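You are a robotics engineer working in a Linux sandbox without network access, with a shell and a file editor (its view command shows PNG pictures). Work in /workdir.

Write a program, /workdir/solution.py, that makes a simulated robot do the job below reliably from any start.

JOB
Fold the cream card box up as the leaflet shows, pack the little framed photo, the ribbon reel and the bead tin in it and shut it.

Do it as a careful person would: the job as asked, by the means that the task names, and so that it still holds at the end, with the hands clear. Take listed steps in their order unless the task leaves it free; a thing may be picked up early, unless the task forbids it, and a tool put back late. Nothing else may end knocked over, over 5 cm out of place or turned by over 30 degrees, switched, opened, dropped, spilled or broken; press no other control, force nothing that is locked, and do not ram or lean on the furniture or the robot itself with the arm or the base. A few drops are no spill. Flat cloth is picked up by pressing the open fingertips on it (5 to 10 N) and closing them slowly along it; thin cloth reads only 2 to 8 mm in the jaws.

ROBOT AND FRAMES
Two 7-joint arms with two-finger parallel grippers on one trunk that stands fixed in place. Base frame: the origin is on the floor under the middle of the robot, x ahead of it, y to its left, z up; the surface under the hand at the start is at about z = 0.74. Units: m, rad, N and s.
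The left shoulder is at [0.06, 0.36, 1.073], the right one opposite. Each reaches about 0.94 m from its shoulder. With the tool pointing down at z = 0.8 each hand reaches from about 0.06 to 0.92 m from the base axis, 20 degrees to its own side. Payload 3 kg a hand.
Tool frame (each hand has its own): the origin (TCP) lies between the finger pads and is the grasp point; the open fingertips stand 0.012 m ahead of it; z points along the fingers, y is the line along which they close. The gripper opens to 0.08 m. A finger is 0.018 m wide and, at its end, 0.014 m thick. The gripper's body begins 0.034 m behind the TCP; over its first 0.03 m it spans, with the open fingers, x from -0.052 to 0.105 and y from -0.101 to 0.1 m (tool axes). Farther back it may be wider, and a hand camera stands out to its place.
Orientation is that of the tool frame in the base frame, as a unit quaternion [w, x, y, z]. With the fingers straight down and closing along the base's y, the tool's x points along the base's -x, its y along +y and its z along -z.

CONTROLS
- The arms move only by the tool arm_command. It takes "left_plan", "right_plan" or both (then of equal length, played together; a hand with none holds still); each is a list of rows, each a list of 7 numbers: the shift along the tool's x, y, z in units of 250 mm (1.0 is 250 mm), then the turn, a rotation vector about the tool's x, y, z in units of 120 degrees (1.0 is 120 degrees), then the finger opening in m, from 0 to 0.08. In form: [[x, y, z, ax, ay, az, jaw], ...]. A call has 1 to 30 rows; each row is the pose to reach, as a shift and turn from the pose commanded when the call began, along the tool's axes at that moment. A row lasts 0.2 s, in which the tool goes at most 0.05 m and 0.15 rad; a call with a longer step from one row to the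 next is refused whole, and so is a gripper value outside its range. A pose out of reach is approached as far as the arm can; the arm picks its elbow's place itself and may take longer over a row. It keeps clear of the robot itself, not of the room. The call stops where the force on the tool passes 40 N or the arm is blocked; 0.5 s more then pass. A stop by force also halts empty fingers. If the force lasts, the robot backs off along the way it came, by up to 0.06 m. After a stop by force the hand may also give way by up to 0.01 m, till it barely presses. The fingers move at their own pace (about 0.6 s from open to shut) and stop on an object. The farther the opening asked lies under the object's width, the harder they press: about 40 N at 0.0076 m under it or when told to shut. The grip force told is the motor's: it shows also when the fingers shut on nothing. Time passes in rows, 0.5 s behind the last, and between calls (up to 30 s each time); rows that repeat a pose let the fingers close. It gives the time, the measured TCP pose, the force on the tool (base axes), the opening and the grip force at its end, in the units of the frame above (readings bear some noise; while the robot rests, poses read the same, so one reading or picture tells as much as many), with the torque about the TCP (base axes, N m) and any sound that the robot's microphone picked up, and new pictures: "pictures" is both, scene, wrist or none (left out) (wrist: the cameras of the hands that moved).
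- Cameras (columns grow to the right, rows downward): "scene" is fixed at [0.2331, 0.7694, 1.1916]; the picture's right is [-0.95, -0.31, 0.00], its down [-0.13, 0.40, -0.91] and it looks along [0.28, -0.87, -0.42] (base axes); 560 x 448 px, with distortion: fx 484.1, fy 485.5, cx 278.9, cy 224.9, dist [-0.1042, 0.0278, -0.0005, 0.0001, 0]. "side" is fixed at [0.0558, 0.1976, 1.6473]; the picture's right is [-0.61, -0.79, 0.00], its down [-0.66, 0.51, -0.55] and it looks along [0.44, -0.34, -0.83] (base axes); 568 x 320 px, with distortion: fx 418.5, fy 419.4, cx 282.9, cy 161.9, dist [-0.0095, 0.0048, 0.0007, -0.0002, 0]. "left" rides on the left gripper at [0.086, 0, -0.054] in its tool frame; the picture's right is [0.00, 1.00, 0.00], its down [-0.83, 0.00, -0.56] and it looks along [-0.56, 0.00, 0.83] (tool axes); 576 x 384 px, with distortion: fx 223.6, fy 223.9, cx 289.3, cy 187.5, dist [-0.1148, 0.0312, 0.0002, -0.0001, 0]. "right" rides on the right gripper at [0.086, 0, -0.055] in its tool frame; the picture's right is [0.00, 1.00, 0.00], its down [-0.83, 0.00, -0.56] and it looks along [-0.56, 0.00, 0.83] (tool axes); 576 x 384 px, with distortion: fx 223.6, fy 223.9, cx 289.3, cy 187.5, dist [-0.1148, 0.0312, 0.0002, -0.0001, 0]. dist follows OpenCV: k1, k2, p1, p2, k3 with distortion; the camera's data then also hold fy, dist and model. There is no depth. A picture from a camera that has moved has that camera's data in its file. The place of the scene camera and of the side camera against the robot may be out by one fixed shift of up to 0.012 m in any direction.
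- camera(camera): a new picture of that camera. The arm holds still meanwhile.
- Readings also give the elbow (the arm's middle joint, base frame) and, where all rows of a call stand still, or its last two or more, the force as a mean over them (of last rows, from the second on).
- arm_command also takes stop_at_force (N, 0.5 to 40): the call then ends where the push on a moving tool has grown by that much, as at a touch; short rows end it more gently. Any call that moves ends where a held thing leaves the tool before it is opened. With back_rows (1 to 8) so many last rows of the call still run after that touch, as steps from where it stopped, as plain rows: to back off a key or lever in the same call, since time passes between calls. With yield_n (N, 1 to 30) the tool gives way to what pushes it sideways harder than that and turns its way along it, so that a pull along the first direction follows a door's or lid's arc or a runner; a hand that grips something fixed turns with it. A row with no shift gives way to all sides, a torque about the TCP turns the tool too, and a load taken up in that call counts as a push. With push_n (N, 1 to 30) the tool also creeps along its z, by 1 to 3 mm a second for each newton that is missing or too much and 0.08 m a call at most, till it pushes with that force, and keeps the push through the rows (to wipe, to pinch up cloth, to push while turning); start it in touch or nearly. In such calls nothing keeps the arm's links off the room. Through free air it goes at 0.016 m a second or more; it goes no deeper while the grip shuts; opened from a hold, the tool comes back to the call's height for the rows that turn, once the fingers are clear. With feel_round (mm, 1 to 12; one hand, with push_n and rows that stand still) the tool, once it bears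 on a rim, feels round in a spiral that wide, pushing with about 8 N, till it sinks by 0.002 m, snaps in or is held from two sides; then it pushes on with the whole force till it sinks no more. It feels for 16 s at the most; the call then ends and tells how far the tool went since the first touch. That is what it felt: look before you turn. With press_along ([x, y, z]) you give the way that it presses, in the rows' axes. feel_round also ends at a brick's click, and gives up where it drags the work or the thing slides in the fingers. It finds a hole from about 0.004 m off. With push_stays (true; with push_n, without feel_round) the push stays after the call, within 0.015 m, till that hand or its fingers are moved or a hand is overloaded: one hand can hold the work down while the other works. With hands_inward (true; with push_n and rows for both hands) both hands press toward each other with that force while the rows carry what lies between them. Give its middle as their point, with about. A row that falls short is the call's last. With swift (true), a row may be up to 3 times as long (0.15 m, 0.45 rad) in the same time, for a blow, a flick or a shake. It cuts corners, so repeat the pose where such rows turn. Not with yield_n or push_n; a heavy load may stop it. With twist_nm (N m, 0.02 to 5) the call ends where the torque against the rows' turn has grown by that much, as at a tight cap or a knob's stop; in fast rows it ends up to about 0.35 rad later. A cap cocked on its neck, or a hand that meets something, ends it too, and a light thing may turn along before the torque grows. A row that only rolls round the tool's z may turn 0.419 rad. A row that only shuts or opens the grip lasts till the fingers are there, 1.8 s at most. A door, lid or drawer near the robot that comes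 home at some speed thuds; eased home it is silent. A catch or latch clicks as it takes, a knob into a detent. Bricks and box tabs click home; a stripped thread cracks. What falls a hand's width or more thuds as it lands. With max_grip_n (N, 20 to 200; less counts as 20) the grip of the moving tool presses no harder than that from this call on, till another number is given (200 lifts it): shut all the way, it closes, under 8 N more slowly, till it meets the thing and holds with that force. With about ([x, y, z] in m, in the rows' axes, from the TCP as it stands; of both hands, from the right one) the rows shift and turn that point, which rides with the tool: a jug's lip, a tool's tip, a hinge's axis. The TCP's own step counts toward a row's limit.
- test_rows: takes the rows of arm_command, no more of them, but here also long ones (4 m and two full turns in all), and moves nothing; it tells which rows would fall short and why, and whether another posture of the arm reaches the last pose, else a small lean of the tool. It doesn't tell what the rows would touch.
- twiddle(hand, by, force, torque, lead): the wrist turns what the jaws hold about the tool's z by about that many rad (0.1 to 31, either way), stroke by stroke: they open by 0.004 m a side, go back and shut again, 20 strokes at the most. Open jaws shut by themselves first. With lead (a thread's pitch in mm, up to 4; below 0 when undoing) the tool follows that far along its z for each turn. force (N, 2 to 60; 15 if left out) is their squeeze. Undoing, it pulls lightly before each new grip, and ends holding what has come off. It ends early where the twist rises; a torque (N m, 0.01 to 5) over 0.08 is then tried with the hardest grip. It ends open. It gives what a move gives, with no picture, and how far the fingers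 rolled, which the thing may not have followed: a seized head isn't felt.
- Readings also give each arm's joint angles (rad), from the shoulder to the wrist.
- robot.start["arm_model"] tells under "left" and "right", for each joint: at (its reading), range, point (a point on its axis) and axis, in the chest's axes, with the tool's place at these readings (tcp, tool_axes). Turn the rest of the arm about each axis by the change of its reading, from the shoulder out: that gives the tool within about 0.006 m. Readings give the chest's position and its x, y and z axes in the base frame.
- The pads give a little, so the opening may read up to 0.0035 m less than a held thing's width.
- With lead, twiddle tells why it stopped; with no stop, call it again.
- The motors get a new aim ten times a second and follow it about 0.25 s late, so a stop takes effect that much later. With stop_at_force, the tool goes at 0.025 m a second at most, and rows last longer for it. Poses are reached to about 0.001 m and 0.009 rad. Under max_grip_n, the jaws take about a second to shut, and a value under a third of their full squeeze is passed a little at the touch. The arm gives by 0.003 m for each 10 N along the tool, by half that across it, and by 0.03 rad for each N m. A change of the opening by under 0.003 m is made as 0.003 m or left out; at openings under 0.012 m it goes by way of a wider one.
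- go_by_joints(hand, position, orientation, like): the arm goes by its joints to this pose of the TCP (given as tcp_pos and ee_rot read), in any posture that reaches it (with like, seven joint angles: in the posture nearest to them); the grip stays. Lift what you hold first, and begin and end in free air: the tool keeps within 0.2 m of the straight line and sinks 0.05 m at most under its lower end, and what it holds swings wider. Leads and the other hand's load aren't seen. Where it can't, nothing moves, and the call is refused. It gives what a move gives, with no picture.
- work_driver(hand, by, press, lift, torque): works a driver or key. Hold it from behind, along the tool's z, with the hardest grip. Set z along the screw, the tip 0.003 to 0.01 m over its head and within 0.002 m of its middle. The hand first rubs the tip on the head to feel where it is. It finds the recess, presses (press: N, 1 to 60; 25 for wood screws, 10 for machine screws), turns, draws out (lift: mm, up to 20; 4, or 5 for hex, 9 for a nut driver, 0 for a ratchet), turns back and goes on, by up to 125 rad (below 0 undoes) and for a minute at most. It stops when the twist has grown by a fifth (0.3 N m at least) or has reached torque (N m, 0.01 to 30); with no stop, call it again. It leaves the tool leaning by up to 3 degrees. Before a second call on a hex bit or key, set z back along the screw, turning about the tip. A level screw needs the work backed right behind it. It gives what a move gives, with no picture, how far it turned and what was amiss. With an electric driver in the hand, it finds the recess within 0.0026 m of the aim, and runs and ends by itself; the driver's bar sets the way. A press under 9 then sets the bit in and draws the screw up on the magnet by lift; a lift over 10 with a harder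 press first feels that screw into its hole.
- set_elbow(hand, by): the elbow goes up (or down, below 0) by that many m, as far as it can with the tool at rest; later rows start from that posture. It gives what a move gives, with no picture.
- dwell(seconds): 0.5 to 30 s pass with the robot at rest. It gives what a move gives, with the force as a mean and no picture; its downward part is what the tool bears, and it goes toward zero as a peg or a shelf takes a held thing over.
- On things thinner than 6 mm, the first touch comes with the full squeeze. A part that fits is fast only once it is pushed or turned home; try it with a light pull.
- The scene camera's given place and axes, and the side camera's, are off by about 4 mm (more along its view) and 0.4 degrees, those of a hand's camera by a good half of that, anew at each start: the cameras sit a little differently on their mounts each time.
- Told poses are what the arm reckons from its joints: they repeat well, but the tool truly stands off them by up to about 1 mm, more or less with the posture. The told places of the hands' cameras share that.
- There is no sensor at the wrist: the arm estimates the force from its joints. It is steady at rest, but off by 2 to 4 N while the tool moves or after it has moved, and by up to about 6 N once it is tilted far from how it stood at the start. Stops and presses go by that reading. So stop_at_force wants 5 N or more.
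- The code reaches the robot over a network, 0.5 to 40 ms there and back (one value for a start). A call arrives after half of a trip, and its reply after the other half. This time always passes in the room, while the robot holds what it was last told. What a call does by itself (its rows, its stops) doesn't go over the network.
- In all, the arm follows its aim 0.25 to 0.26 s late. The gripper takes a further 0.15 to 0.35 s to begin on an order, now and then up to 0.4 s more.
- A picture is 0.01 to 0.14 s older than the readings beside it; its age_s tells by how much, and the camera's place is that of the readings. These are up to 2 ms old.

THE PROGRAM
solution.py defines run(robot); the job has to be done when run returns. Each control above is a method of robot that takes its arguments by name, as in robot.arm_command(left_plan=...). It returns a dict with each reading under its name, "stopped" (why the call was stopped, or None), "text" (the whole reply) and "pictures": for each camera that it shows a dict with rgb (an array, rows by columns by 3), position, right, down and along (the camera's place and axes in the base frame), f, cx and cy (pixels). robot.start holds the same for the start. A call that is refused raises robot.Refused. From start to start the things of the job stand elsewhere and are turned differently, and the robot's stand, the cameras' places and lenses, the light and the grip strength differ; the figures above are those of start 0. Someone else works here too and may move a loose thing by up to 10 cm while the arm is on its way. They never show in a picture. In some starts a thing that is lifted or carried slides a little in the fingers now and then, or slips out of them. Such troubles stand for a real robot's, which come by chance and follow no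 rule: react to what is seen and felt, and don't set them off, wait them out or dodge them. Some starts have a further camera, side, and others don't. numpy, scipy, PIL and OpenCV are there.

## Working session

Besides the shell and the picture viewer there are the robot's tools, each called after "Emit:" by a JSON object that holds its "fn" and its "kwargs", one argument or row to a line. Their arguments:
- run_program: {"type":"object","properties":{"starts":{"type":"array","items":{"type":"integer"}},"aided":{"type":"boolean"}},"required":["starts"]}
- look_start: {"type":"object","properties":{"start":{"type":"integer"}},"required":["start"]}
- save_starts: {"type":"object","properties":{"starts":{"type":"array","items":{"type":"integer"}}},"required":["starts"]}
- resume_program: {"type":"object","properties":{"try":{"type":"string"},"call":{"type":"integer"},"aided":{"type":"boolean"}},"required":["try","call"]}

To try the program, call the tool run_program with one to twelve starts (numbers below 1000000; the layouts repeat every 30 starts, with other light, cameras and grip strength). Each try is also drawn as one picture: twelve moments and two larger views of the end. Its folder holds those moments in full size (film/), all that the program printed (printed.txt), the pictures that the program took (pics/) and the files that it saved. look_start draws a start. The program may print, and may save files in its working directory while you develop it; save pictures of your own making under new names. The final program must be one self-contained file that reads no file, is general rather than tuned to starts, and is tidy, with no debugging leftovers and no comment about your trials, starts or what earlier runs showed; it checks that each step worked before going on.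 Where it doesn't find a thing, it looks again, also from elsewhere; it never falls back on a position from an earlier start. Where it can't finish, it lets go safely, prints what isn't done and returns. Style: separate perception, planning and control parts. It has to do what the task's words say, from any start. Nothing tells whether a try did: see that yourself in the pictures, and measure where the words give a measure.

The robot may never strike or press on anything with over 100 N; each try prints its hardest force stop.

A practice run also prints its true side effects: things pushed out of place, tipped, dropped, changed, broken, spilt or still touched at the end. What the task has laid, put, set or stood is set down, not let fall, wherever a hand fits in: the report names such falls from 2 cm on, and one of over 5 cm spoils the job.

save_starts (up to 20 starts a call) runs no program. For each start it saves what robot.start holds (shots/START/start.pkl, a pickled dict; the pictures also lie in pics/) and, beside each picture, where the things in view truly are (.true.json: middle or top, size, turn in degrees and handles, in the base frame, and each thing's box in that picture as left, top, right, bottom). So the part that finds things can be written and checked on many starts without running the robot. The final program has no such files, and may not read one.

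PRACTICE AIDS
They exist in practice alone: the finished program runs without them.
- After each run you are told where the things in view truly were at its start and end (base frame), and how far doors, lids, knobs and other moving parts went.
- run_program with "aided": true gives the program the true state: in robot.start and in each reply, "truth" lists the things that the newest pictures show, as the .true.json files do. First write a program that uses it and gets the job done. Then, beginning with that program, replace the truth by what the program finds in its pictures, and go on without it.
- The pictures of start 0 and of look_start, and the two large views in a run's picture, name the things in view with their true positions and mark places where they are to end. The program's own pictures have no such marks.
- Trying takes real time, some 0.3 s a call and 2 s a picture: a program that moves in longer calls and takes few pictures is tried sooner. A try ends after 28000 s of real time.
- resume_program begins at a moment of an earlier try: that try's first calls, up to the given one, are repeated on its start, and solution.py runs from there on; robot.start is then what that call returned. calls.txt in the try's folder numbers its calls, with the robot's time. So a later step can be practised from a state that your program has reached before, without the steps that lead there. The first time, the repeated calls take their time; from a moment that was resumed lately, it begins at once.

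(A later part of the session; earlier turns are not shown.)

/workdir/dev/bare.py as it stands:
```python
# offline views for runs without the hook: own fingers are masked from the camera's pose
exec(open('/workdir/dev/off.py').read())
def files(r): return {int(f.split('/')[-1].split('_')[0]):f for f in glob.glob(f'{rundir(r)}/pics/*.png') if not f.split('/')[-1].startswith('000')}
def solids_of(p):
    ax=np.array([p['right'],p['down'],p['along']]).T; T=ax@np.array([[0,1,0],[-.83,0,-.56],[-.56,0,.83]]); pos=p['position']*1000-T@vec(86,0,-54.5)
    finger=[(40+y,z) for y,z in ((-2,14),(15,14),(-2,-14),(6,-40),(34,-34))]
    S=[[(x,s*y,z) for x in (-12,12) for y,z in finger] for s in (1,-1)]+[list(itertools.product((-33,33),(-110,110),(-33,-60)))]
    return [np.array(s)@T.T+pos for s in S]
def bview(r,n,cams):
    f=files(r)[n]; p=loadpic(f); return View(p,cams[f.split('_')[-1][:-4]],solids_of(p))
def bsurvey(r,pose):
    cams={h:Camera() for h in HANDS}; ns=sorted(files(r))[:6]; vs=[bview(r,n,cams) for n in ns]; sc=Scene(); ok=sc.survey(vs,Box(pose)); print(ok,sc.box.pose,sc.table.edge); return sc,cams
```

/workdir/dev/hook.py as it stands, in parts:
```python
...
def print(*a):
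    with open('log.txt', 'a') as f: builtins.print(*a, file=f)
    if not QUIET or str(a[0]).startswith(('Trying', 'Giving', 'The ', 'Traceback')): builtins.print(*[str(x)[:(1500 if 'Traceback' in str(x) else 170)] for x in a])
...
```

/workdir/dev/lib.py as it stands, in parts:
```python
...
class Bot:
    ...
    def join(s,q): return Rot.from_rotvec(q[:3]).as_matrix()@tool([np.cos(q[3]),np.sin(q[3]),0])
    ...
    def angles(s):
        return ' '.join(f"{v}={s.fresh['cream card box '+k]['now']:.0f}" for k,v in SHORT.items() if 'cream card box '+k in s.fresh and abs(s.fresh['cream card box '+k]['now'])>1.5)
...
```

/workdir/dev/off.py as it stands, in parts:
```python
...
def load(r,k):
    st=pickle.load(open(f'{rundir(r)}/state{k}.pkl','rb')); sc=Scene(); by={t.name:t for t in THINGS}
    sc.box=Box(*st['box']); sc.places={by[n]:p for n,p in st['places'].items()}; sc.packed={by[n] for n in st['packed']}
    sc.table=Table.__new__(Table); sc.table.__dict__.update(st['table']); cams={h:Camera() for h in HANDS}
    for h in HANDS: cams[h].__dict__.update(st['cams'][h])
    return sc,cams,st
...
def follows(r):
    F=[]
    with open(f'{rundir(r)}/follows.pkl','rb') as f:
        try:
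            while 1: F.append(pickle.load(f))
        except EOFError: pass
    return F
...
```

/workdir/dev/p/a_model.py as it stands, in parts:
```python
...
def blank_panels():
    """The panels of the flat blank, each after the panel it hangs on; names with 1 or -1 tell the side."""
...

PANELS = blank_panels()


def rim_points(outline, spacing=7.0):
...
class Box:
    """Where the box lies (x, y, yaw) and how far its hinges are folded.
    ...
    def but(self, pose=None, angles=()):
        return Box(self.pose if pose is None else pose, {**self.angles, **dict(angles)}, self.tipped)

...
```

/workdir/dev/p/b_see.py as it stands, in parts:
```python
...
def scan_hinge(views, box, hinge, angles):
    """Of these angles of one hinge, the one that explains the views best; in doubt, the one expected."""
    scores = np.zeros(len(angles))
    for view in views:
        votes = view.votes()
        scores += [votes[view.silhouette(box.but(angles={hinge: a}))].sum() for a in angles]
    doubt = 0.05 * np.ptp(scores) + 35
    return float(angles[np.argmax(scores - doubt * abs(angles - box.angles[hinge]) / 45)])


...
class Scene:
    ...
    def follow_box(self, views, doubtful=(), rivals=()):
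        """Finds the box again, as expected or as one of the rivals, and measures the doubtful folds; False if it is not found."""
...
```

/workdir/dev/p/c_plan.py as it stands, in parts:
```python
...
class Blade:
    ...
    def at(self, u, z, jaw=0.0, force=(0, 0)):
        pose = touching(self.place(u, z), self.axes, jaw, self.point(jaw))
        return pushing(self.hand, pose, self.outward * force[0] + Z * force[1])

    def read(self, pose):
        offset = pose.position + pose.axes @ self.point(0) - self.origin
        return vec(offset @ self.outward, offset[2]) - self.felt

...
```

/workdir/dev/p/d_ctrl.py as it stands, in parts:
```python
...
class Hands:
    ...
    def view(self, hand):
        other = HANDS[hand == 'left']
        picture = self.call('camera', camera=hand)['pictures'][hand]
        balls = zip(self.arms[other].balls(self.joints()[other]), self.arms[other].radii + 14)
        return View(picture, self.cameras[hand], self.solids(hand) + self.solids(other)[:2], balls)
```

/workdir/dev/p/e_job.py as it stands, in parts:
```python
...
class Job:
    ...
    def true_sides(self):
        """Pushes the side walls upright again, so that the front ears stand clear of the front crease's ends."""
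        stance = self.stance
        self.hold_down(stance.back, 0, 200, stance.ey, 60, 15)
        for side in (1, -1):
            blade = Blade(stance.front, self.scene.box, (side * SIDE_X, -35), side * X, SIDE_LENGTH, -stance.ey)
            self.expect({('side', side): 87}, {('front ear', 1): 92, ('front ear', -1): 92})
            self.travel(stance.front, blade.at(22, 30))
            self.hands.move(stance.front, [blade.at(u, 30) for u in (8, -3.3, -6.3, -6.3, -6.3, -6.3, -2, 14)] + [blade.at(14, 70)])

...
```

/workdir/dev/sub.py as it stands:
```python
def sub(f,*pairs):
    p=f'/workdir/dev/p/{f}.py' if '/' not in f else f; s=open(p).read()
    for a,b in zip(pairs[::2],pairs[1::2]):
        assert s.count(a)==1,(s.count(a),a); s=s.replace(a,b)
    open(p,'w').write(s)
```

```bash
cd /workdir && python3 - <<'E'
exec(open('dev/sub.py').read())
sub('b_see', '''the one that explains the views best; in doubt, the one expected."""
''', '''the one that explains the views best; in doubt, the one expected.

    An ear is too small to be told from glare from afar, so only the nearest view counts for it."""
    if hinge in EARS:
        views = [min(views, key=lambda view: np.linalg.norm(view.position - box.at(*PANELS[hinge].hinge)))]
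''')
sub('a_model', "PANELS = blank_panels()\n", "PANELS = blank_panels()\nEARS = list(itertools.product(('front ear', 'back ear'), (1, -1)))\n")
sub('e_job', "{('front ear', 1): 92, ('front ear', -1): 92})", "dict.fromkeys(EARS, 92))")
E
cat > /tmp/ev.py <<'E'
exec(open('/workdir/dev/bare.py').read())
import sys
for r in sorted(glob.glob('runs/089_*')+glob.glob('runs/09[59]_*'))[int(sys.argv[1])::2]:
    r=r[5:]; F=follows(r); out=[]
    for i,f in enumerate(F):
        ears=[h for h in f['doubtful'] if h in EARS]
        if not ears or f['count']<2: continue
        sc,cams,st=load(r,f['k']); res=[]
        prev=[g for g in F[:i] if g['count']==2][-1]
        for g in (f,prev):
            sc.box=Box(*f['box']); sc.box.pose=Box(*g['after']).pose
            vs=[view(r,m,cams) for m in (g['n']-1,g['n'])]
            sc.follow_box(vs,f['doubtful'],[Box(*x).but(sc.box.pose) for x in f['rivals']]); res.append(round(sc.box.angles[ears[0]]))
        out.append(f"{f['k']}:{res[0]}/{res[1]}")
    print(r,' '.join(out),flush=True)
E
export OMP_NUM_THREADS=1 OPENBLAS_NUM_THREADS=1; (python3 /tmp/ev.py 0 > /tmp/a.txt & python3 /tmp/ev.py 1 > /tmp/b.txt; wait); cat /tmp/a.txt /tmp/b.txt
python3 - <<'E'
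exec(open('/workdir/dev/bare.py').read())
r='101_start1000'; sc,cams=bsurvey(r,(600,47,194))
ang={('side',1):84,('side',-1):84,('back ear',1):92,('back ear',-1):92,('front ear',1):-12,('front ear',-1):-12}
for ns in ((149,150),(170,171),(192,193),(275,276)):
    before=Box((508,58,181)).but(angles=ang); sc.box=before.but(angles={('front ear',1):92})
    print(sc.follow_box([bview(r,n,cams) for n in ns],[('front ear',1),('side',1)],[before]),{k:round(a) for k,a in sc.box.angles.items() if a})
E
```

```text
089_start37 3:92/-11 4:92/-13 5:88/-12 6:90/-13
089_start42 3:92/-10 4:92/-9 5:90/-10 6:92/-10
089_start45 3:92/-13 4:92/-12 5:90/-13 6:90/-12
089_start50 3:92/-9 4:92/-11 5:91/-10 6:91/-12
089_start54 3:92/-11 4:92/-9 5:90/-12 6:91/-11
095_start60 3:92/-10 4:92/-12 5:93/-11 6:92/-12
095_start62 3:92/-11 4:92/-11 5:90/-11 6:89/-12
095_start64 3:92/-11 4:92/-11 5:89/-12 6:89/-12
095_start68 3:92/-7 4:92/-10 5:90/-10 6:92/-10
095_start70 3:92/-12 4:92/-12 5:90/-14 6:91/-13
095_start76 3:92/-9 4:92/-9 5:92/-10 6:36/-10
099_start101 3:92/-12 4:92/-10 5:90/-12 6:91/-11
099_start79 3:92/-12 4:92/-10 5:91/-11 6:46/-10
099_start83 3:92/92 4:92/-12 5:92/92 6:93/-12
099_start86 3:92/92 4:92/-10 5:92/92 6:92/-10
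099_start88 3:92/-12 4:92/-11 5:93/-13 6:93/-12
099_start95 3:92/-11 4:92/-10 5:91/-14 6:92/-12
089_start41 3:92/-11 4:92/-12 5:92/-12 6:90/-12
089_start43 3:92/3 4:92/-10 5:92/8 6:91/-11
089_start48 3:92/-12 4:92/-12 5:91/-13 6:92/-13
089_start51 3:92/-10 4:92/-11 5:90/-12 6:90/-12
089_start59 3:92/-12 4:92/-12 5:92/-13 6:93/-13
095_start61 3:92/-11 4:92/-9 5:91/-11 6:36/-10
095_start63 3:92/-13 4:92/-11 5:91/-14 6:91/-12
095_start66 3:92/-12 4:92/-10 5:90/-13 6:36/-12
095_start69 3:92/-12 4:92/-9 5:90/-13 6:91/-12
095_start74 3:92/-8 4:92/-10 5:90/-10 6:43/-11 6:67/64
095_start77 3:92/-12 4:92/-8 5:90/-12 6:90/-10
099_start107 3:92/-12 4:92/-12 5:91/-14 6:92/-13
099_start82 3:92/-10 4:92/-12 5:90/-15 6:93/-12
099_start85 3:92/92 4:92/-10 5:92/92 6:92/-11
099_start87 3:92/-11 4:92/-12 5:90/-11 6:90/-12
099_start94 3:92/-12 4:92/-12 5:89/-12 6:90/-12
099_start99 3:92/-12 4:92/-11 5:91/-12 6:93/-12
True [599.3  47.9 193.8] 384.0
True {('side', 1): 82, ('front ear', 1): 5, ('back ear', 1): 92, ('side', -1): 84, ('front ear', -1): -12, ('back ear', -1): 92}
True {('side', 1): 83, ('front ear', 1): 92, ('back ear', 1): 92, ('side', -1): 84, ('front ear', -1): -12, ('back ear', -1): 92}
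True {('side', 1): 82, ('front ear', 1): 92, ('back ear', 1): 92, ('side', -1): 84, ('front ear', -1): -12, ('back ear', -1): 92}
True {('side', 1): 81, ('front ear', 1): 92, ('back ear', 1): 92, ('side', -1): 84, ('front ear', -1): -12, ('back ear', -1): 92}
```

```bash
cd /workdir; ls; ls dev dev/p; wc -l solution.py dev/p/*; cat dev/b.sh; cat dev/sub.py; cat /tmp/ev.py
```

```text
dev
out
pics
runs
shots
solution.py
start0
dev:
am.py
b.sh
bare.py
col.py
col2.py
common.py
dig.py
e1.py
e2.py
e3.py
e4.py
e5.py
e6.py
final_v1.py
hook.py
kin.py
lay.py
lib.py
mk.sh
mont.py
off.py
p
p_v1
res.sh
s1.py
s2.py
sim.py
simall.sh
sub.py
t1.py
t2.py
tm.py
top.py
tv.py

dev/p:
a_model.py
b_see.py
c_plan.py
d_ctrl.py
e_job.py
  1666 solution.py
   174 dev/p/a_model.py
   371 dev/p/b_see.py
   322 dev/p/c_plan.py
   274 dev/p/d_ctrl.py
   530 dev/p/e_job.py
  3337 total
#!/bin/bash
cd /workdir; cat dev/p/a_model.py dev/p/b_see.py dev/p/c_plan.py dev/p/d_ctrl.py dev/p/e_job.py "$@" > solution.py; python3 -c "exec(open('/workdir/solution.py').read())"
def sub(f,*pairs):
    p=f'/workdir/dev/p/{f}.py' if '/' not in f else f; s=open(p).read()
    for a,b in zip(pairs[::2],pairs[1::2]):
        assert s.count(a)==1,(s.count(a),a); s=s.replace(a,b)
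    open(p,'w').write(s)
exec(open('/workdir/dev/bare.py').read())
import sys
for r in sorted(glob.glob('runs/089_*')+glob.glob('runs/09[59]_*'))[int(sys.argv[1])::2]:
    r=r[5:]; F=follows(r); out=[]
    for i,f in enumerate(F):
        ears=[h for h in f['doubtful'] if h in EARS]
        if not ears or f['count']<2: continue
        sc,cams,st=load(r,f['k']); res=[]
        prev=[g for g in F[:i] if g['count']==2][-1]
        for g in (f,prev):
            sc.box=Box(*f['box']); sc.box.pose=Box(*g['after']).pose
            vs=[view(r,m,cams) for m in (g['n']-1,g['n'])]
            sc.follow_box(vs,f['doubtful'],[Box(*x).but(sc.box.pose) for x in f['rivals']]); res.append(round(sc.box.angles[ears[0]]))
        out.append(f"{f['k']}:{res[0]}/{res[1]}")
    print(r,' '.join(out),flush=True)
```

```bash
cd /workdir; cp solution.py /tmp/sol_before.py; sh dev/b.sh; diff dev/final_v1.py solution.py; cp solution.py /tmp/wip.py; cp dev/final_v1.py solution.py
```

```text
95a96
> EARS = list(itertools.product(('front ear', 'back ear'), (1, -1)))
385c386,390
<     """Of these angles of one hinge, the one that explains the views best; in doubt, the one expected."""
---
>     """Of these angles of one hinge, the one that explains the views best; in doubt, the one expected.
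> 
>     An ear is too small to be told from glare from afar, so only the nearest view counts for it."""
>     if hinge in EARS:
>         views = [min(views, key=lambda view: np.linalg.norm(view.position - box.at(*PANELS[hinge].hinge)))]
1448c1453
<             self.expect({('side', side): 87}, {('front ear', 1): 92, ('front ear', -1): 92})
---
>             self.expect({('side', side): 87}, dict.fromkeys(EARS, 92))
```

```bash
cd /workdir; cat dev/p/a_model.py dev/p/b_see.py
```

```text
"""Fold the cream card box as its leaflet shows, pack the photo, the reel and the tin, and shut it.

Lengths are in mm, angles in degrees and forces in N. The box frame lies on the table under the
middle of the box's floor, with y toward the lid. A hinge reads 0 when flat and 90 when folded.
"""
import itertools
import re
from collections import namedtuple
from functools import partial

import cv2
import numpy as np
from scipy.ndimage import gaussian_filter1d, map_coordinates
from scipy.optimize import least_squares
from scipy.spatial.transform import Rotation

HANDS = ('left', 'right')
TABLE_Z = 740.0
X, Y, Z = np.eye(3)


class Trouble(Exception):
    """A step did not go as it should."""


def vec(*values):
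    return np.array(values, float)


def heading(angle):
    return vec(np.cos(np.radians(angle)), np.sin(np.radians(angle)))


def rot(axis, angle):
    return Rotation.from_rotvec(np.radians(angle) * axis / np.linalg.norm(axis)).as_matrix()


def wrap(angle, period=360):
    return (angle + period / 2) % period - period / 2


def on_table(points, pose, z=0.0):
    """Base-frame places of (x, y[, z]) points given in a frame that lies on the table at pose."""
    points = np.asarray(points, float)
    if points.shape[-1] == 2:
        points = np.concatenate([points, np.zeros_like(points[..., :1])], -1)
    return points @ rot(Z, pose[2]).T + vec(pose[0], pose[1], TABLE_Z + z)


def rectangle(x0, x1, y0, y1):
    return np.array([(x0, y0), (x1, y0), (x1, y1), (x0, y1)], float)


# ======================================================================================
# The box and the things to pack
# ======================================================================================

CARD = 3.0
SIDE_X, SIDE_LENGTH = 86.5, 45.5
EAR_Y = 73.2
END_Y, WALL_HEIGHT, ROLL_WIDTH = 76.5, 45.2, 6.7
LID_LENGTH = 142.9
FLAP_Y, FLAP_LENGTH = 264.6, 37.4
WING_X, WING_LENGTH = 82.0, 36.5

Panel = namedtuple('Panel', 'parent hinge outward outline')


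def blank_panels():
    """The panels of the flat blank, each after the panel it hangs on; names with 1 or -1 tell the side."""
    def tapered(y0, half0, y1, half1):
        return np.array([(half0, y0), (half1, y1), (-half1, y1), (-half0, y0)])

    panels = {
        'floor': Panel(None, 0 * X, Y, tapered(-END_Y, SIDE_X, END_Y, SIDE_X)),
        'front wall': Panel('floor', -END_Y * Y, -Y, tapered(-END_Y, 88, -121.7, 88)),
        'wall top': Panel('front wall', -121.7 * Y, -Y, tapered(-121.7, 85, -128.4, 85)),
        'inner wall': Panel('wall top', -128.4 * Y, -Y, tapered(-128.4, 83.5, -171.5, 80.5)),
        'back wall': Panel('floor', END_Y * Y, Y, tapered(END_Y, 86, 121.7, 86)),
        'lid': Panel('back wall', 121.7 * Y, Y, tapered(121.7, WING_X, FLAP_Y, WING_X)),
        'flap': Panel('lid', FLAP_Y * Y, Y, tapered(FLAP_Y, 77, FLAP_Y + FLAP_LENGTH, 64))}
    for s in (1, -1):
        m = vec(s, 1)
        panels['side', s] = Panel('floor', s * SIDE_X * X, s * X, m * rectangle(SIDE_X, 132, -74, 74))
        panels['front ear', s] = Panel(('side', s), -EAR_Y * Y, -Y, m * [
            (89, -EAR_Y), (130, -EAR_Y), (130, -110), (120, -130.5), (89, -130.5)])
        panels['back ear', s] = Panel(('side', s), EAR_Y * Y, Y, m * [
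            (89, EAR_Y), (130, EAR_Y), (130, 106), (120, 125.5), (89, 125.5)])
        panels['tab', s] = Panel('inner wall', -171.5 * Y, -Y, m * rectangle(30, 63, -174.5, -171.5))
        panels['wing', s] = Panel('lid', s * WING_X * X, s * X, m * [
            (WING_X, 128), (100, 138), (110, 150), (118.5, 169), (118.5, 243), (WING_X, 258)])
    return panels


PANELS = blank_panels()
EARS = list(itertools.product(('front ear', 'back ear'), (1, -1)))


def rim_points(outline, spacing=7.0):
    """Points along an outline, each as (underside, top side, top side a little farther along)."""
    points = []
    for a, b in zip(outline, np.roll(outline, -1, 0)):
        length = np.linalg.norm(b - a)
        count = int(length // spacing)
        for t in (np.arange(count) + 0.5) / max(count, 1):
            p = a + (b - a) * t
            points.append([(*p, 0), (*p, CARD), (*(p + (b - a) / length), CARD)])
    return np.array(points)


RIMS = {name: rim_points(panel.outline) for name, panel in PANELS.items()}
SLABS = {name: np.array([(*p, z) for p in panel.outline for z in (0, CARD)]) for name, panel in PANELS.items()}


class Box:
    """Where the box lies (x, y, yaw) and how far its hinges are folded.

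    While it is tipped, the back wall lies on the table and the tray stands up from it."""

    def __init__(self, pose, angles=None, tipped=False):
        self.pose = vec(*pose)
        self.angles = dict(angles or dict.fromkeys(PANELS, 0.0))
        self.tipped = tipped

    def but(self, pose=None, angles=()):
        return Box(self.pose if pose is None else pose, {**self.angles, **dict(angles)}, self.tipped)

    def toppled(self):
        return Box(self.pose, self.angles, not self.tipped)

    @property
    def axes(self):
        return rot(Z, self.pose[2])

    def at(self, x, y, z):
        return on_table((x, y, z), self.pose)

    def seat(self, thing):
        return vec(*self.at(*thing.seat, 0)[:2], self.pose[2])

    def local(self, point):
        return (point - self.at(0, 0, 0)) @ self.axes

    def placed(self, points):
        """Base-frame places of points given panel by panel in the flat blank."""
        def hinged(frame, panel, angle):
            turn = rot(np.cross(panel.outward, Z), angle)
            pivot = panel.hinge + Z * CARD / 2
            return frame[0] @ turn, frame[1] + frame[0] @ (pivot - turn @ pivot)

        frames = {None: (self.axes, self.at(0, 0, 0))}
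        if self.tipped:
            frames[None] = hinged(frames[None], PANELS['back wall'], -self.angles['back wall'])
        for name, panel in PANELS.items():
            frames[name] = hinged(frames[panel.parent], panel, self.angles[name])
        return [points[name] @ frames[name][0].T + frames[name][1] for name in PANELS]


# width: across the jaws; seat: place in the box; colour: test on log(R/G) and log(B/G) against the table
Thing = namedtuple('Thing', 'name width length height seat colour')
PHOTO = Thing('little framed photo', 54, 74, 17, (-30, -15), lambda red, blue: (red < -0.11) & (blue > 0.02))
REEL = Thing('ribbon reel', 50, 50, 18, (24, 35), lambda red, blue: (red > 0.3) & (blue > 0.08))
TIN = Thing('bead tin', 42, 62, 18, (37, -25), lambda red, blue: (red > 0.0) & (blue < -0.38))
THINGS = (PHOTO, REEL, TIN)
REEL_LABEL = 41.0


def footprint(thing, margin=0.0):
    """Outline of a thing in its own frame, whose x runs across the jaws."""
    if thing is REEL:
        return np.array([heading(a) for a in range(0, 360, 15)]) * (thing.width / 2 + margin)
    return rectangle(-1, 1, -1, 1) * (vec(thing.width, thing.length) / 2 + margin)


# ======================================================================================
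# Perception
# ======================================================================================

# By brightness: how much higher log(R/G) is on the card than on the table, and how much it rises in shade
CARD_RED = ((130, 200, 235, 250), (0.105, 0.09, 0.07, 0.05))
SHADE_RED = ((25, 60, 110), (0.045, 0.018, 0))
CANVAS = (660, 440)


def fill_hull(image, points, value=1):
    hull = cv2.convexHull(np.round(np.clip(points, -4000, 4000) * 16).astype(np.int32))
    cv2.fillConvexPoly(image, hull, value, cv2.LINE_8, 4)


def grown(mask, cells):
    return cv2.dilate(mask.astype(np.uint8), cv2.getStructuringElement(cv2.MORPH_ELLIPSE, (2 * cells + 1,) * 2)) > 0


def lookup(image, points, outside=0):
    """Values of an image at (column, row) points."""
    u, v = np.round(points[..., 0]).astype(int), np.round(points[..., 1]).astype(int)
    inside = (u >= 0) & (v >= 0) & (u < image.shape[1]) & (v < image.shape[0])
    return np.where(inside, image[v * inside, u * inside], outside)


class Camera:
    """What has been learnt about a hand camera: the table's colour in it, and the error of its mount."""

    def __init__(self):
        self.table_colour = None
        self.error = np.zeros(7)          # turn and shift in its own axes; swelling of outlines in pixels

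    def learn_colour(self, red, blue):
        """The table is the greenest large surface in sight."""
        counts, edges = np.histogram(red, 120, (-0.3, 0.3))
        counts = gaussian_filter1d(counts.astype(float), 1.5)
        first = np.argmax(counts > 0.25 * counts.max())
        level = edges[first + np.argmax(counts[first:first + 8])]
        near = abs(red - level) < 0.025
        self.table_colour = np.median(red[near]), np.median(blue[near])


class View:
    """One undistorted picture. card is 0 on the table and 1 on card; seen leaves out the robot itself."""

    def __init__(self, picture, camera, solids=(), balls=()):
        self.camera, self.focus = camera, picture['f']
        self.position = np.array(picture['position']) * 1000
        self.axes = np.array([picture['right'], picture['down'], picture['along']]).T
        self.centre = vec(*CANVAS) / 2
        lens = np.array([[picture['f'], 0, picture['cx']], [0, picture.get('fy', self.focus), picture['cy']], [0, 0, 1]])
        ideal = np.array([[self.focus, 0, self.centre[0]], [0, self.focus, self.centre[1]], [0, 0, 1]])
        maps = cv2.initUndistortRectifyMap(lens, np.array(picture.get('dist', [0.0] * 5)), None, ideal, CANVAS, cv2.CV_32FC1)
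        raw = cv2.GaussianBlur(np.asarray(picture['rgb'], np.float32), (0, 0), 0.9)
        self.rgb = cv2.remap(raw, *maps, cv2.INTER_LINEAR)
        seen = (cv2.remap(np.ones(raw.shape[:2], np.float32), *maps, cv2.INTER_LINEAR) > 0.99).astype(np.uint8)
        for solid in solids:
            if self.in_camera(solid)[:, 2].min() > 5:
                fill_hull(seen, self.project(solid), 0)
        for middle, radius in balls:
            depth = self.in_camera(middle)[2]
            if depth > radius:
                ring = [middle + rot(self.axes @ a, t) @ self.axes @ b * radius
                        for a, b in ((X, Y), (Y, Z), (Z, X)) for t in range(0, 360, 30)]
                fill_hull(seen, self.project(np.array(ring)), 0)
        self.seen = ~grown(seen == 0, 2)
        logs = np.log(self.rgb + 4)
        red, blue = logs[..., 0] - logs[..., 1], logs[..., 2] - logs[..., 1]
        if camera.table_colour is None:
            usable = self.seen & (self.rgb.max(-1) < 248) & (self.rgb[..., 1] > 70)
            camera.learn_colour(red[usable], blue[usable])
        self.red, self.blue = red - camera.table_colour[0], blue - camera.table_colour[1]
        clipped = np.clip((self.rgb[..., 0] - 246) / 7, 0, 1)
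        full = np.interp(cv2.blur(cv2.dilate(self.rgb[..., 0], np.ones((9, 9))), (7, 7)), *CARD_RED)
        self.card = np.maximum(np.clip((self.red - np.interp(self.rgb[..., 0], *SHADE_RED)) / full, 0, 1.3), clipped)
        self.bare = self.seen & (self.card < 0.45) & (self.red > -0.07) & (abs(self.blue) < 0.2)
        coloured = np.any([thing.colour(self.red, self.blue) for thing in THINGS], 0)
        self.clear = self.seen & ~grown(coloured, 3)

    def in_camera(self, points):
        turn = Rotation.from_rotvec(np.radians(self.camera.error[:3])).as_matrix()
        return ((points - self.position) @ self.axes - self.camera.error[3:6]) @ turn

    def pixels(self, local):
        return local[..., :2] * (self.focus / np.maximum(local[..., 2:], 5.0)) + self.centre

    def project(self, points):
        return self.pixels(self.in_camera(points))

    def on_plane(self, pixels, z):
        """Where the rays through these pixels meet a level plane z above the table."""
        turn = Rotation.from_rotvec(np.radians(self.camera.error[:3])).as_matrix()
        rays = np.concatenate([(pixels - self.centre) / self.focus, np.ones_like(pixels[..., :1])], -1) @ turn.T @ self.axes.T
        origin = self.position + self.axes @ self.camera.error[3:6]
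        return origin + rays * ((TABLE_Z + z - origin[2]) / np.minimum(rays[..., 2:], -1e-3))

    def keep_to(self, table):
        """Distrusts card colour that shows against anything but the table's top."""
        grid = np.stack(np.meshgrid(np.arange(CANVAS[0]), np.arange(CANVAS[1])), -1).astype(float)
        self.clear &= self.bare | table.value(table.top, self.on_plane(grid, 0))

    def silhouette(self, box, scale=1):
        mask = np.zeros((CANVAS[1] * scale, CANVAS[0] * scale), np.uint8)
        for slab in box.placed(SLABS):
            fill_hull(mask, self.project(slab) * scale)
        return mask > 0

    def votes(self):
        """+1 where card is seen, -1 where the table is seen, 0 where the picture does not tell."""
        return np.where(self.clear, np.clip(2 * self.card - 1, -1, 1), 0).astype(np.float32)


Matches = namedtuple('Matches', 'index normal target expected')


def match_outline(view, box, reach):
    """Pairs points of the box's predicted outline with the step from card to table found across them."""
    rim = view.project(np.concatenate(box.placed(RIMS)))
    along = rim[:, 2] - rim[:, 1]
    normal = along[:, ::-1] * (1, -1) / (np.linalg.norm(along, axis=1, keepdims=True) + 1e-9)
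    normal, index = np.r_[normal, -normal], np.tile(np.arange(len(rim)), 2)
    face = (np.sum((rim[index, 1] - rim[index, 0]) * normal, 1) > 0).astype(int)
    start = rim[index, face]
    covered = view.silhouette(box, 3)
    outer = ~np.any([lookup(covered, (start + normal * d) * 3, True) for d in (0.7, 2, 4)], 0)
    outer &= lookup(covered, (start - normal * 2) * 3, False) & lookup(view.clear, start + normal * 4, False)
    outer &= lookup(view.seen, start - normal * 3, False)
    index, face, normal, start = index[outer], face[outer], normal[outer], start[outer]
    steps = np.arange(-reach - 4, reach + 4.1, 0.5)
    line = start[:, None] + normal[:, None] * steps[:, None]
    card, light = (map_coordinates(image, [line[..., 1], line[..., 0]], order=1) for image in (view.card, view.rgb[..., 1]))
    fall, lit_fall = (-2 * gaussian_filter1d(profile, 2.4, axis=1, order=1, mode='nearest') for profile in (card, card * light))
    bare_beyond = np.roll(gaussian_filter1d(card, 2, axis=1), -7, 1) < 0.5
    usable = bare_beyond & (abs(steps) <= reach) & (fall >= np.roll(fall, 1, 1)) & (fall >= np.roll(fall, -1, 1))
    usable &= np.roll(lookup(view.clear, line, False), -6, 1) & np.roll(lookup(view.seen, line, False), 4, 1)
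    rows, rough = np.arange(len(index)), np.argmax(fall * usable * (1 - 0.3 * abs(steps) / reach), 1)
    found = usable[rows, rough] & (fall[rows, rough] > 0.08)
    best = np.argmax(np.where(abs(steps - steps[rough, None]) <= 2, lit_fall, -np.inf), 1).clip(1, len(steps) - 2)
    before, peak, after = (lit_fall[rows, best + k] for k in (-1, 0, 1))
    offset = steps[best] + np.clip(0.25 * (after - before) / np.maximum(2 * peak - before - after, 1e-6), -0.5, 0.5)
    target = start + normal * offset[:, None]
    return Matches((index[found], face[found]), normal[found], target[found], len(index))


def outline_errors(view, box, matches):
    points = view.project(np.concatenate(box.placed(RIMS))[matches.index])
    return np.sum((matches.target - points) * matches.normal, 1) - view.camera.error[6]


Fit = namedtuple('Fit', 'box support share')
MOUNT_SCATTER = vec(0.3, 0.3, 0.3, 2.5, 2.5, 2.5, 0.4)


def fit_box(views, box, hinges=(), cameras=(), reaches=(12, 6, 3, 3), slack=15):
    """Fits the box's pose (within some slack), the given hinges and the given cameras' mounts to the outline in the views.

    Gives the box, the number of outline points that agree, and their share of those in sight."""
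    prior = np.concatenate([box.pose, [box.angles[h] for h in hinges]] + [np.zeros(7)] * len(cameras))
    scatter = np.concatenate([(slack, slack, slack / 2), [6] * len(hinges)] + [MOUNT_SCATTER] * len(cameras))
    values = np.concatenate([prior[:3 + len(hinges)]] + [camera.error for camera in cameras])

    def apply(v):
        for k, camera in enumerate(cameras):
            camera.error = v[3 + len(hinges) + 7 * k:][:7].copy()
        return box.but(v[:3], zip(hinges, v[3:]))

    def errors(v):
        trial = apply(v)
        return np.concatenate([outline_errors(view, trial, m) for view, m in zip(views, matches)])

    matches = [match_outline(view, box, 3) for view in views if not reaches]
    for reach in reaches:
        matches = [match_outline(view, apply(values), reach) for view in views]
        weights = np.ones(sum(len(m.target) for m in matches))
        for _ in range(2):
            values = least_squares(lambda v: np.r_[errors(v) * weights, (v - prior) / scatter], values,
                                   x_scale=scatter, max_nfev=3).x
            weights = 1 / (1 + (errors(values) / (reach / 3.5)) ** 2)
    support = int(np.sum(abs(errors(values)) < 1.3))
    return Fit(apply(values), support, support / max(1, sum(m.expected for m in matches)))


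def search_box(views, box, xs, ys, yaws, count):
    """The poses of a coarse grid at which the box covers most card and has most table around it."""
    upright = box.but((0, 0, 0))
    inner = np.concatenate(upright.placed({
        name: rim[::4, 1] + (SLABS[name].mean(0) - rim[::4, 1]) * 0.15 for name, rim in RIMS.items()}))
    shadow = np.zeros((200, 200), np.uint8)
    for slab in upright.placed(SLABS):
        fill_hull(shadow, slab[:, :2] / 4 + 100)
    around = (np.argwhere(grown(shadow, 4) & ~grown(shadow, 3))[::4, ::-1] - 100) * 4.0
    points = np.r_[inner, on_table(around, (0, 0, 0))]
    weights = np.r_[np.full(len(inner), 1 / len(inner)), np.full(len(around), -0.7 / len(around))]
    shifts = np.array([(x, y, 0) for x in xs for y in ys], float)
    scores = np.zeros((len(yaws), len(shifts)))
    for view in views:
        votes = cv2.GaussianBlur(view.votes(), (0, 0), 2.5)
        moved = view.in_camera(shifts) - view.in_camera(0 * X)
        for k, yaw in enumerate(yaws):
            local = view.in_camera(points @ rot(Z, yaw).T)
            scores[k] += lookup(votes, view.pixels(local + moved[:, None])) @ weights
    guesses = []
    for _ in range(count):
        k, j = np.unravel_index(scores.argmax(), scores.shape)
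        guesses.append(box.but((*shifts[j, :2], yaws[k])))
        scores[np.ix_(abs(wrap(yaws - yaws[k])) < 25, np.linalg.norm(shifts - shifts[j], axis=1) < 60)] = -np.inf
    return guesses


def scan_hinge(views, box, hinge, angles):
    """Of these angles of one hinge, the one that explains the views best; in doubt, the one expected.

    An ear is too small to be told from glare from afar, so only the nearest view counts for it."""
    if hinge in EARS:
        views = [min(views, key=lambda view: np.linalg.norm(view.position - box.at(*PANELS[hinge].hinge)))]
    scores = np.zeros(len(angles))
    for view in views:
        votes = view.votes()
        scores += [votes[view.silhouette(box.but(angles={hinge: a}))].sum() for a in angles]
    doubt = 0.05 * np.ptp(scores) + 35
    return float(angles[np.argmax(scores - doubt * abs(angles - box.angles[hinge]) / 45)])


def find_thing(views, thing, base=0.0, known=None):
    """The pose of a thing lying base above the table, from the outline of its colour; None if not in sight.

    A distant glimpse only confirms the known pose, unless it is plainly elsewhere."""
    top = footprint(thing) * (REEL_LABEL / REEL.width if thing is REEL else 1)
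    top = np.c_[top, np.full(len(top), thing.height)]
    shapes = [top] if thing is REEL else [np.r_[top, top * (1, 1, 0)], np.r_[top, top * (1, 1, 0.8)]]
    directions = np.array([heading(a) for a in range(0, 360, 10)]).T
    best, least = None, 2.5
    for view in views:
        mask = (thing.colour(view.red, view.blue) & view.seen).astype(np.uint8)
        mask = cv2.morphologyEx(mask, cv2.MORPH_CLOSE, np.ones((3, 3), np.uint8))
        for contour in cv2.findContours(mask, cv2.RETR_EXTERNAL, cv2.CHAIN_APPROX_NONE)[0]:
            pixels = contour[:, 0].astype(float)
            middle = view.on_plane(pixels.mean(0), base + thing.height)
            per_pixel = view.in_camera(middle)[2] / view.focus
            if per_pixel > 3 or not 0.3 < cv2.contourArea(cv2.convexHull(contour)) * per_pixel ** 2 / (thing.width * thing.length) < 2.5:
                continue
            extent = (pixels @ directions).max(0)
            for shape, yaw in itertools.product(shapes, (0,) if thing is REEL else (0, 60, 120)):
                fit = least_squares(lambda v: (view.project(on_table(shape, v, base)) @ directions).max(0) + v[3] - extent,
                                    (*middle[:2], yaw, 0), loss='soft_l1', max_nfev=20)
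                misfit = (0.2 + np.sqrt(np.mean(fit.fun ** 2)) + 0.5 * max(0, abs(fit.x[3] + 0.5) - 1)) * per_pixel
                if misfit < least:
                    glimpse = known is not None and per_pixel > 1.4 and np.linalg.norm(fit.x[:2] - known[:2]) < 40
                    best, least = known if glimpse else fit.x[:3], misfit
    return best


def shows_at(view, thing, pose, base):
    """Whether the thing's colour fills this place and no more, even if glare or a wall spoils its outline."""
    def cover(margin):
        mask = np.zeros(view.seen.shape, np.uint8)
        for z in (base, base + thing.height)[margin == 0:]:
            fill_hull(mask, view.project(on_table(footprint(thing, margin), pose, z)))
        return mask > 0

    coloured = (thing.colour(view.red, view.blue) & view.seen).astype(np.uint8)
    coloured = cv2.morphologyEx(coloured, cv2.MORPH_OPEN, np.ones((2, 2), np.uint8)) > 0
    inside, spread = coloured & cover(7), np.zeros(view.seen.shape, np.uint8)
    if inside.sum() < 30 or (coloured & cover(20)).sum() > 1.15 * inside.sum():
        return False
    fill_hull(spread, np.argwhere(inside)[:, ::-1])
    return spread[cover(0)].mean() > 0.5


class Table:
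    """A map of the table from above: its top, its near edge, and what else stands on it."""
    CELL, CORNER, SHAPE = 4.0, vec(100, -800), (400, 260)

    def __init__(self, views, box, places):
        cells = np.stack(np.meshgrid(np.arange(self.SHAPE[1]), np.arange(self.SHAPE[0])), -1)
        self.points = cells * self.CELL + self.CORNER
        pixels = [view.project(on_table(self.points, (0, 0, 0))) for view in views]
        seen = np.any([lookup(view.seen, p, False) for view, p in zip(views, pixels)], 0)
        bare = np.any([lookup(view.bare, p, False) for view, p in zip(views, pixels)], 0)
        bare = cv2.morphologyEx(bare.astype(np.uint8), cv2.MORPH_OPEN, np.ones((3, 3), np.uint8)) > 0
        loose = self.draw(box.placed(SLABS), 10)
        loose |= self.draw([on_table(footprint(thing), pose) for thing, pose in places.items()], 22)
        _, labels, stats, _ = cv2.connectedComponentsWithStats((bare | loose).astype(np.uint8))
        top = labels == 1 + stats[1:, cv2.CC_STAT_AREA].argmax()
        begins = (top[:, 1:] & bare[:, 1:] & ~top[:, :-1] & seen[:, :-1]).sum(0)
        self.edge = float(self.points[0, 1 + gaussian_filter1d(begins.astype(float), 1.5).argmax(), 0])
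        over = self.points[..., 0] >= self.edge
        self.top = over & (cv2.morphologyEx(top.astype(np.uint8), cv2.MORPH_CLOSE, np.ones((3, 3), np.uint8)) > 0)
        self.taken = cv2.morphologyEx((over & seen & ~self.top).astype(np.uint8), cv2.MORPH_OPEN, np.ones((3, 3), np.uint8)) > 0
        _, labels, stats, _ = cv2.connectedComponentsWithStats(self.taken.astype(np.uint8))
        self.tall = (labels > 0) & (stats[:, cv2.CC_STAT_AREA] * self.CELL ** 2 > 45000)[labels]
        self.room = self.distance(self.tall)
        self.right_end = float(self.points[self.top & (self.points[..., 0] < self.edge + 250), 1].min())

    def draw(self, outlines, margin=0):
        mask = np.zeros(self.SHAPE, np.uint8)
        for outline in outlines:
            fill_hull(mask, (outline[:, :2] - self.CORNER) / self.CELL)
        return grown(mask, int(round(margin / self.CELL)))

    def distance(self, mask):
        return cv2.distanceTransform((~mask).astype(np.uint8), cv2.DIST_L2, 5) * self.CELL

    def value(self, layer, points):
        return lookup(layer, (points[..., :2] - self.CORNER) / self.CELL, layer.dtype.type(0))


class Scene:
    """What is known of the table, the box and the things to pack."""

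    def __init__(self):
        self.table = self.box = None
        self.places = {}
        self.packed = set()

    @staticmethod
    def find_blank(views):
        guesses = search_box(views, Box((0, 0, 0)), np.arange(330, 830, 16), np.arange(-320, 321, 16),
                             np.arange(0, 360, 6), 6)
        fit = max((fit_box(views, guess, reaches=(14, 7, 5)) for guess in guesses), key=lambda f: f.support)
        return fit.box if fit.support > 70 and fit.share > 0.3 else None

    def survey(self, views, box):
        """Calibrates the cameras on the flat blank and maps the table; False if the views disagree."""
        cameras = list({id(view.camera): view.camera for view in views}.values())
        fit = fit_box(views, box, cameras=cameras, reaches=(10, 6, 4, 3))
        if min(fit_box([view], fit.box, reaches=()).share for view in views) < 0.55:
            for camera in cameras:
                camera.error[:] = 0
            return False
        self.box = fit.box
        self.follow_things(views)
        self.table = Table(views, self.box, self.places)
        return True

    def follow_box(self, views, doubtful=(), rivals=()):
        """Finds the box again, as expected or as one of the rivals, and measures the doubtful folds; False if it is not found."""
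        for view in views:
            view.keep_to(self.table)
        loose = ['back wall'] if self.box.angles['back wall'] and len(views) > 1 else []
        fits = [fit_box(views, box, loose) for box in (self.box, *rivals)]
        if max(fit.share for fit in fits) < 0.85:
            (x, y, yaw), span = self.box.pose, np.arange(-144, 145, 12)
            for box in (self.box, *rivals, *[self.box.toppled()] * len(loose)):
                fits.append(fit_box(views, search_box(views, box, x + span, y + span, yaw + span / 3, 1)[0], loose))
        box = max(fits, key=lambda fit: fit.support * (1.05 if fit is fits[0] else 1)).box
        for hinge in doubtful:
            box = box.but(angles={hinge: scan_hinge(views, box, hinge, np.arange(0, 131, 4))})
        if doubtful:
            box = fit_box(views, box, doubtful, reaches=(7, 4, 3), slack=0.02).box
        fit = fit_box(views, box, loose, reaches=(4, 3))
        if fit.support < 35 or fit.share < 0.45:
            return False
        self.box = fit.box
        return True

    def follow_things(self, views):
        """Notes the place of each thing that is in sight, and gives those."""
        found = {}
        for thing in THINGS:
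            pose = find_thing(views, thing, CARD * (thing in self.packed), self.places.get(thing))
            seat = self.box.seat(thing)
            if thing in self.packed and (pose is None or np.linalg.norm((pose - seat)[:2]) < 11):
                self.places.pop(thing, None)
                if any(shows_at(view, thing, seat, CARD) for view in views):
                    pose = seat
            if pose is not None:
                found[thing] = pose
        self.places.update(found)
        return found
```

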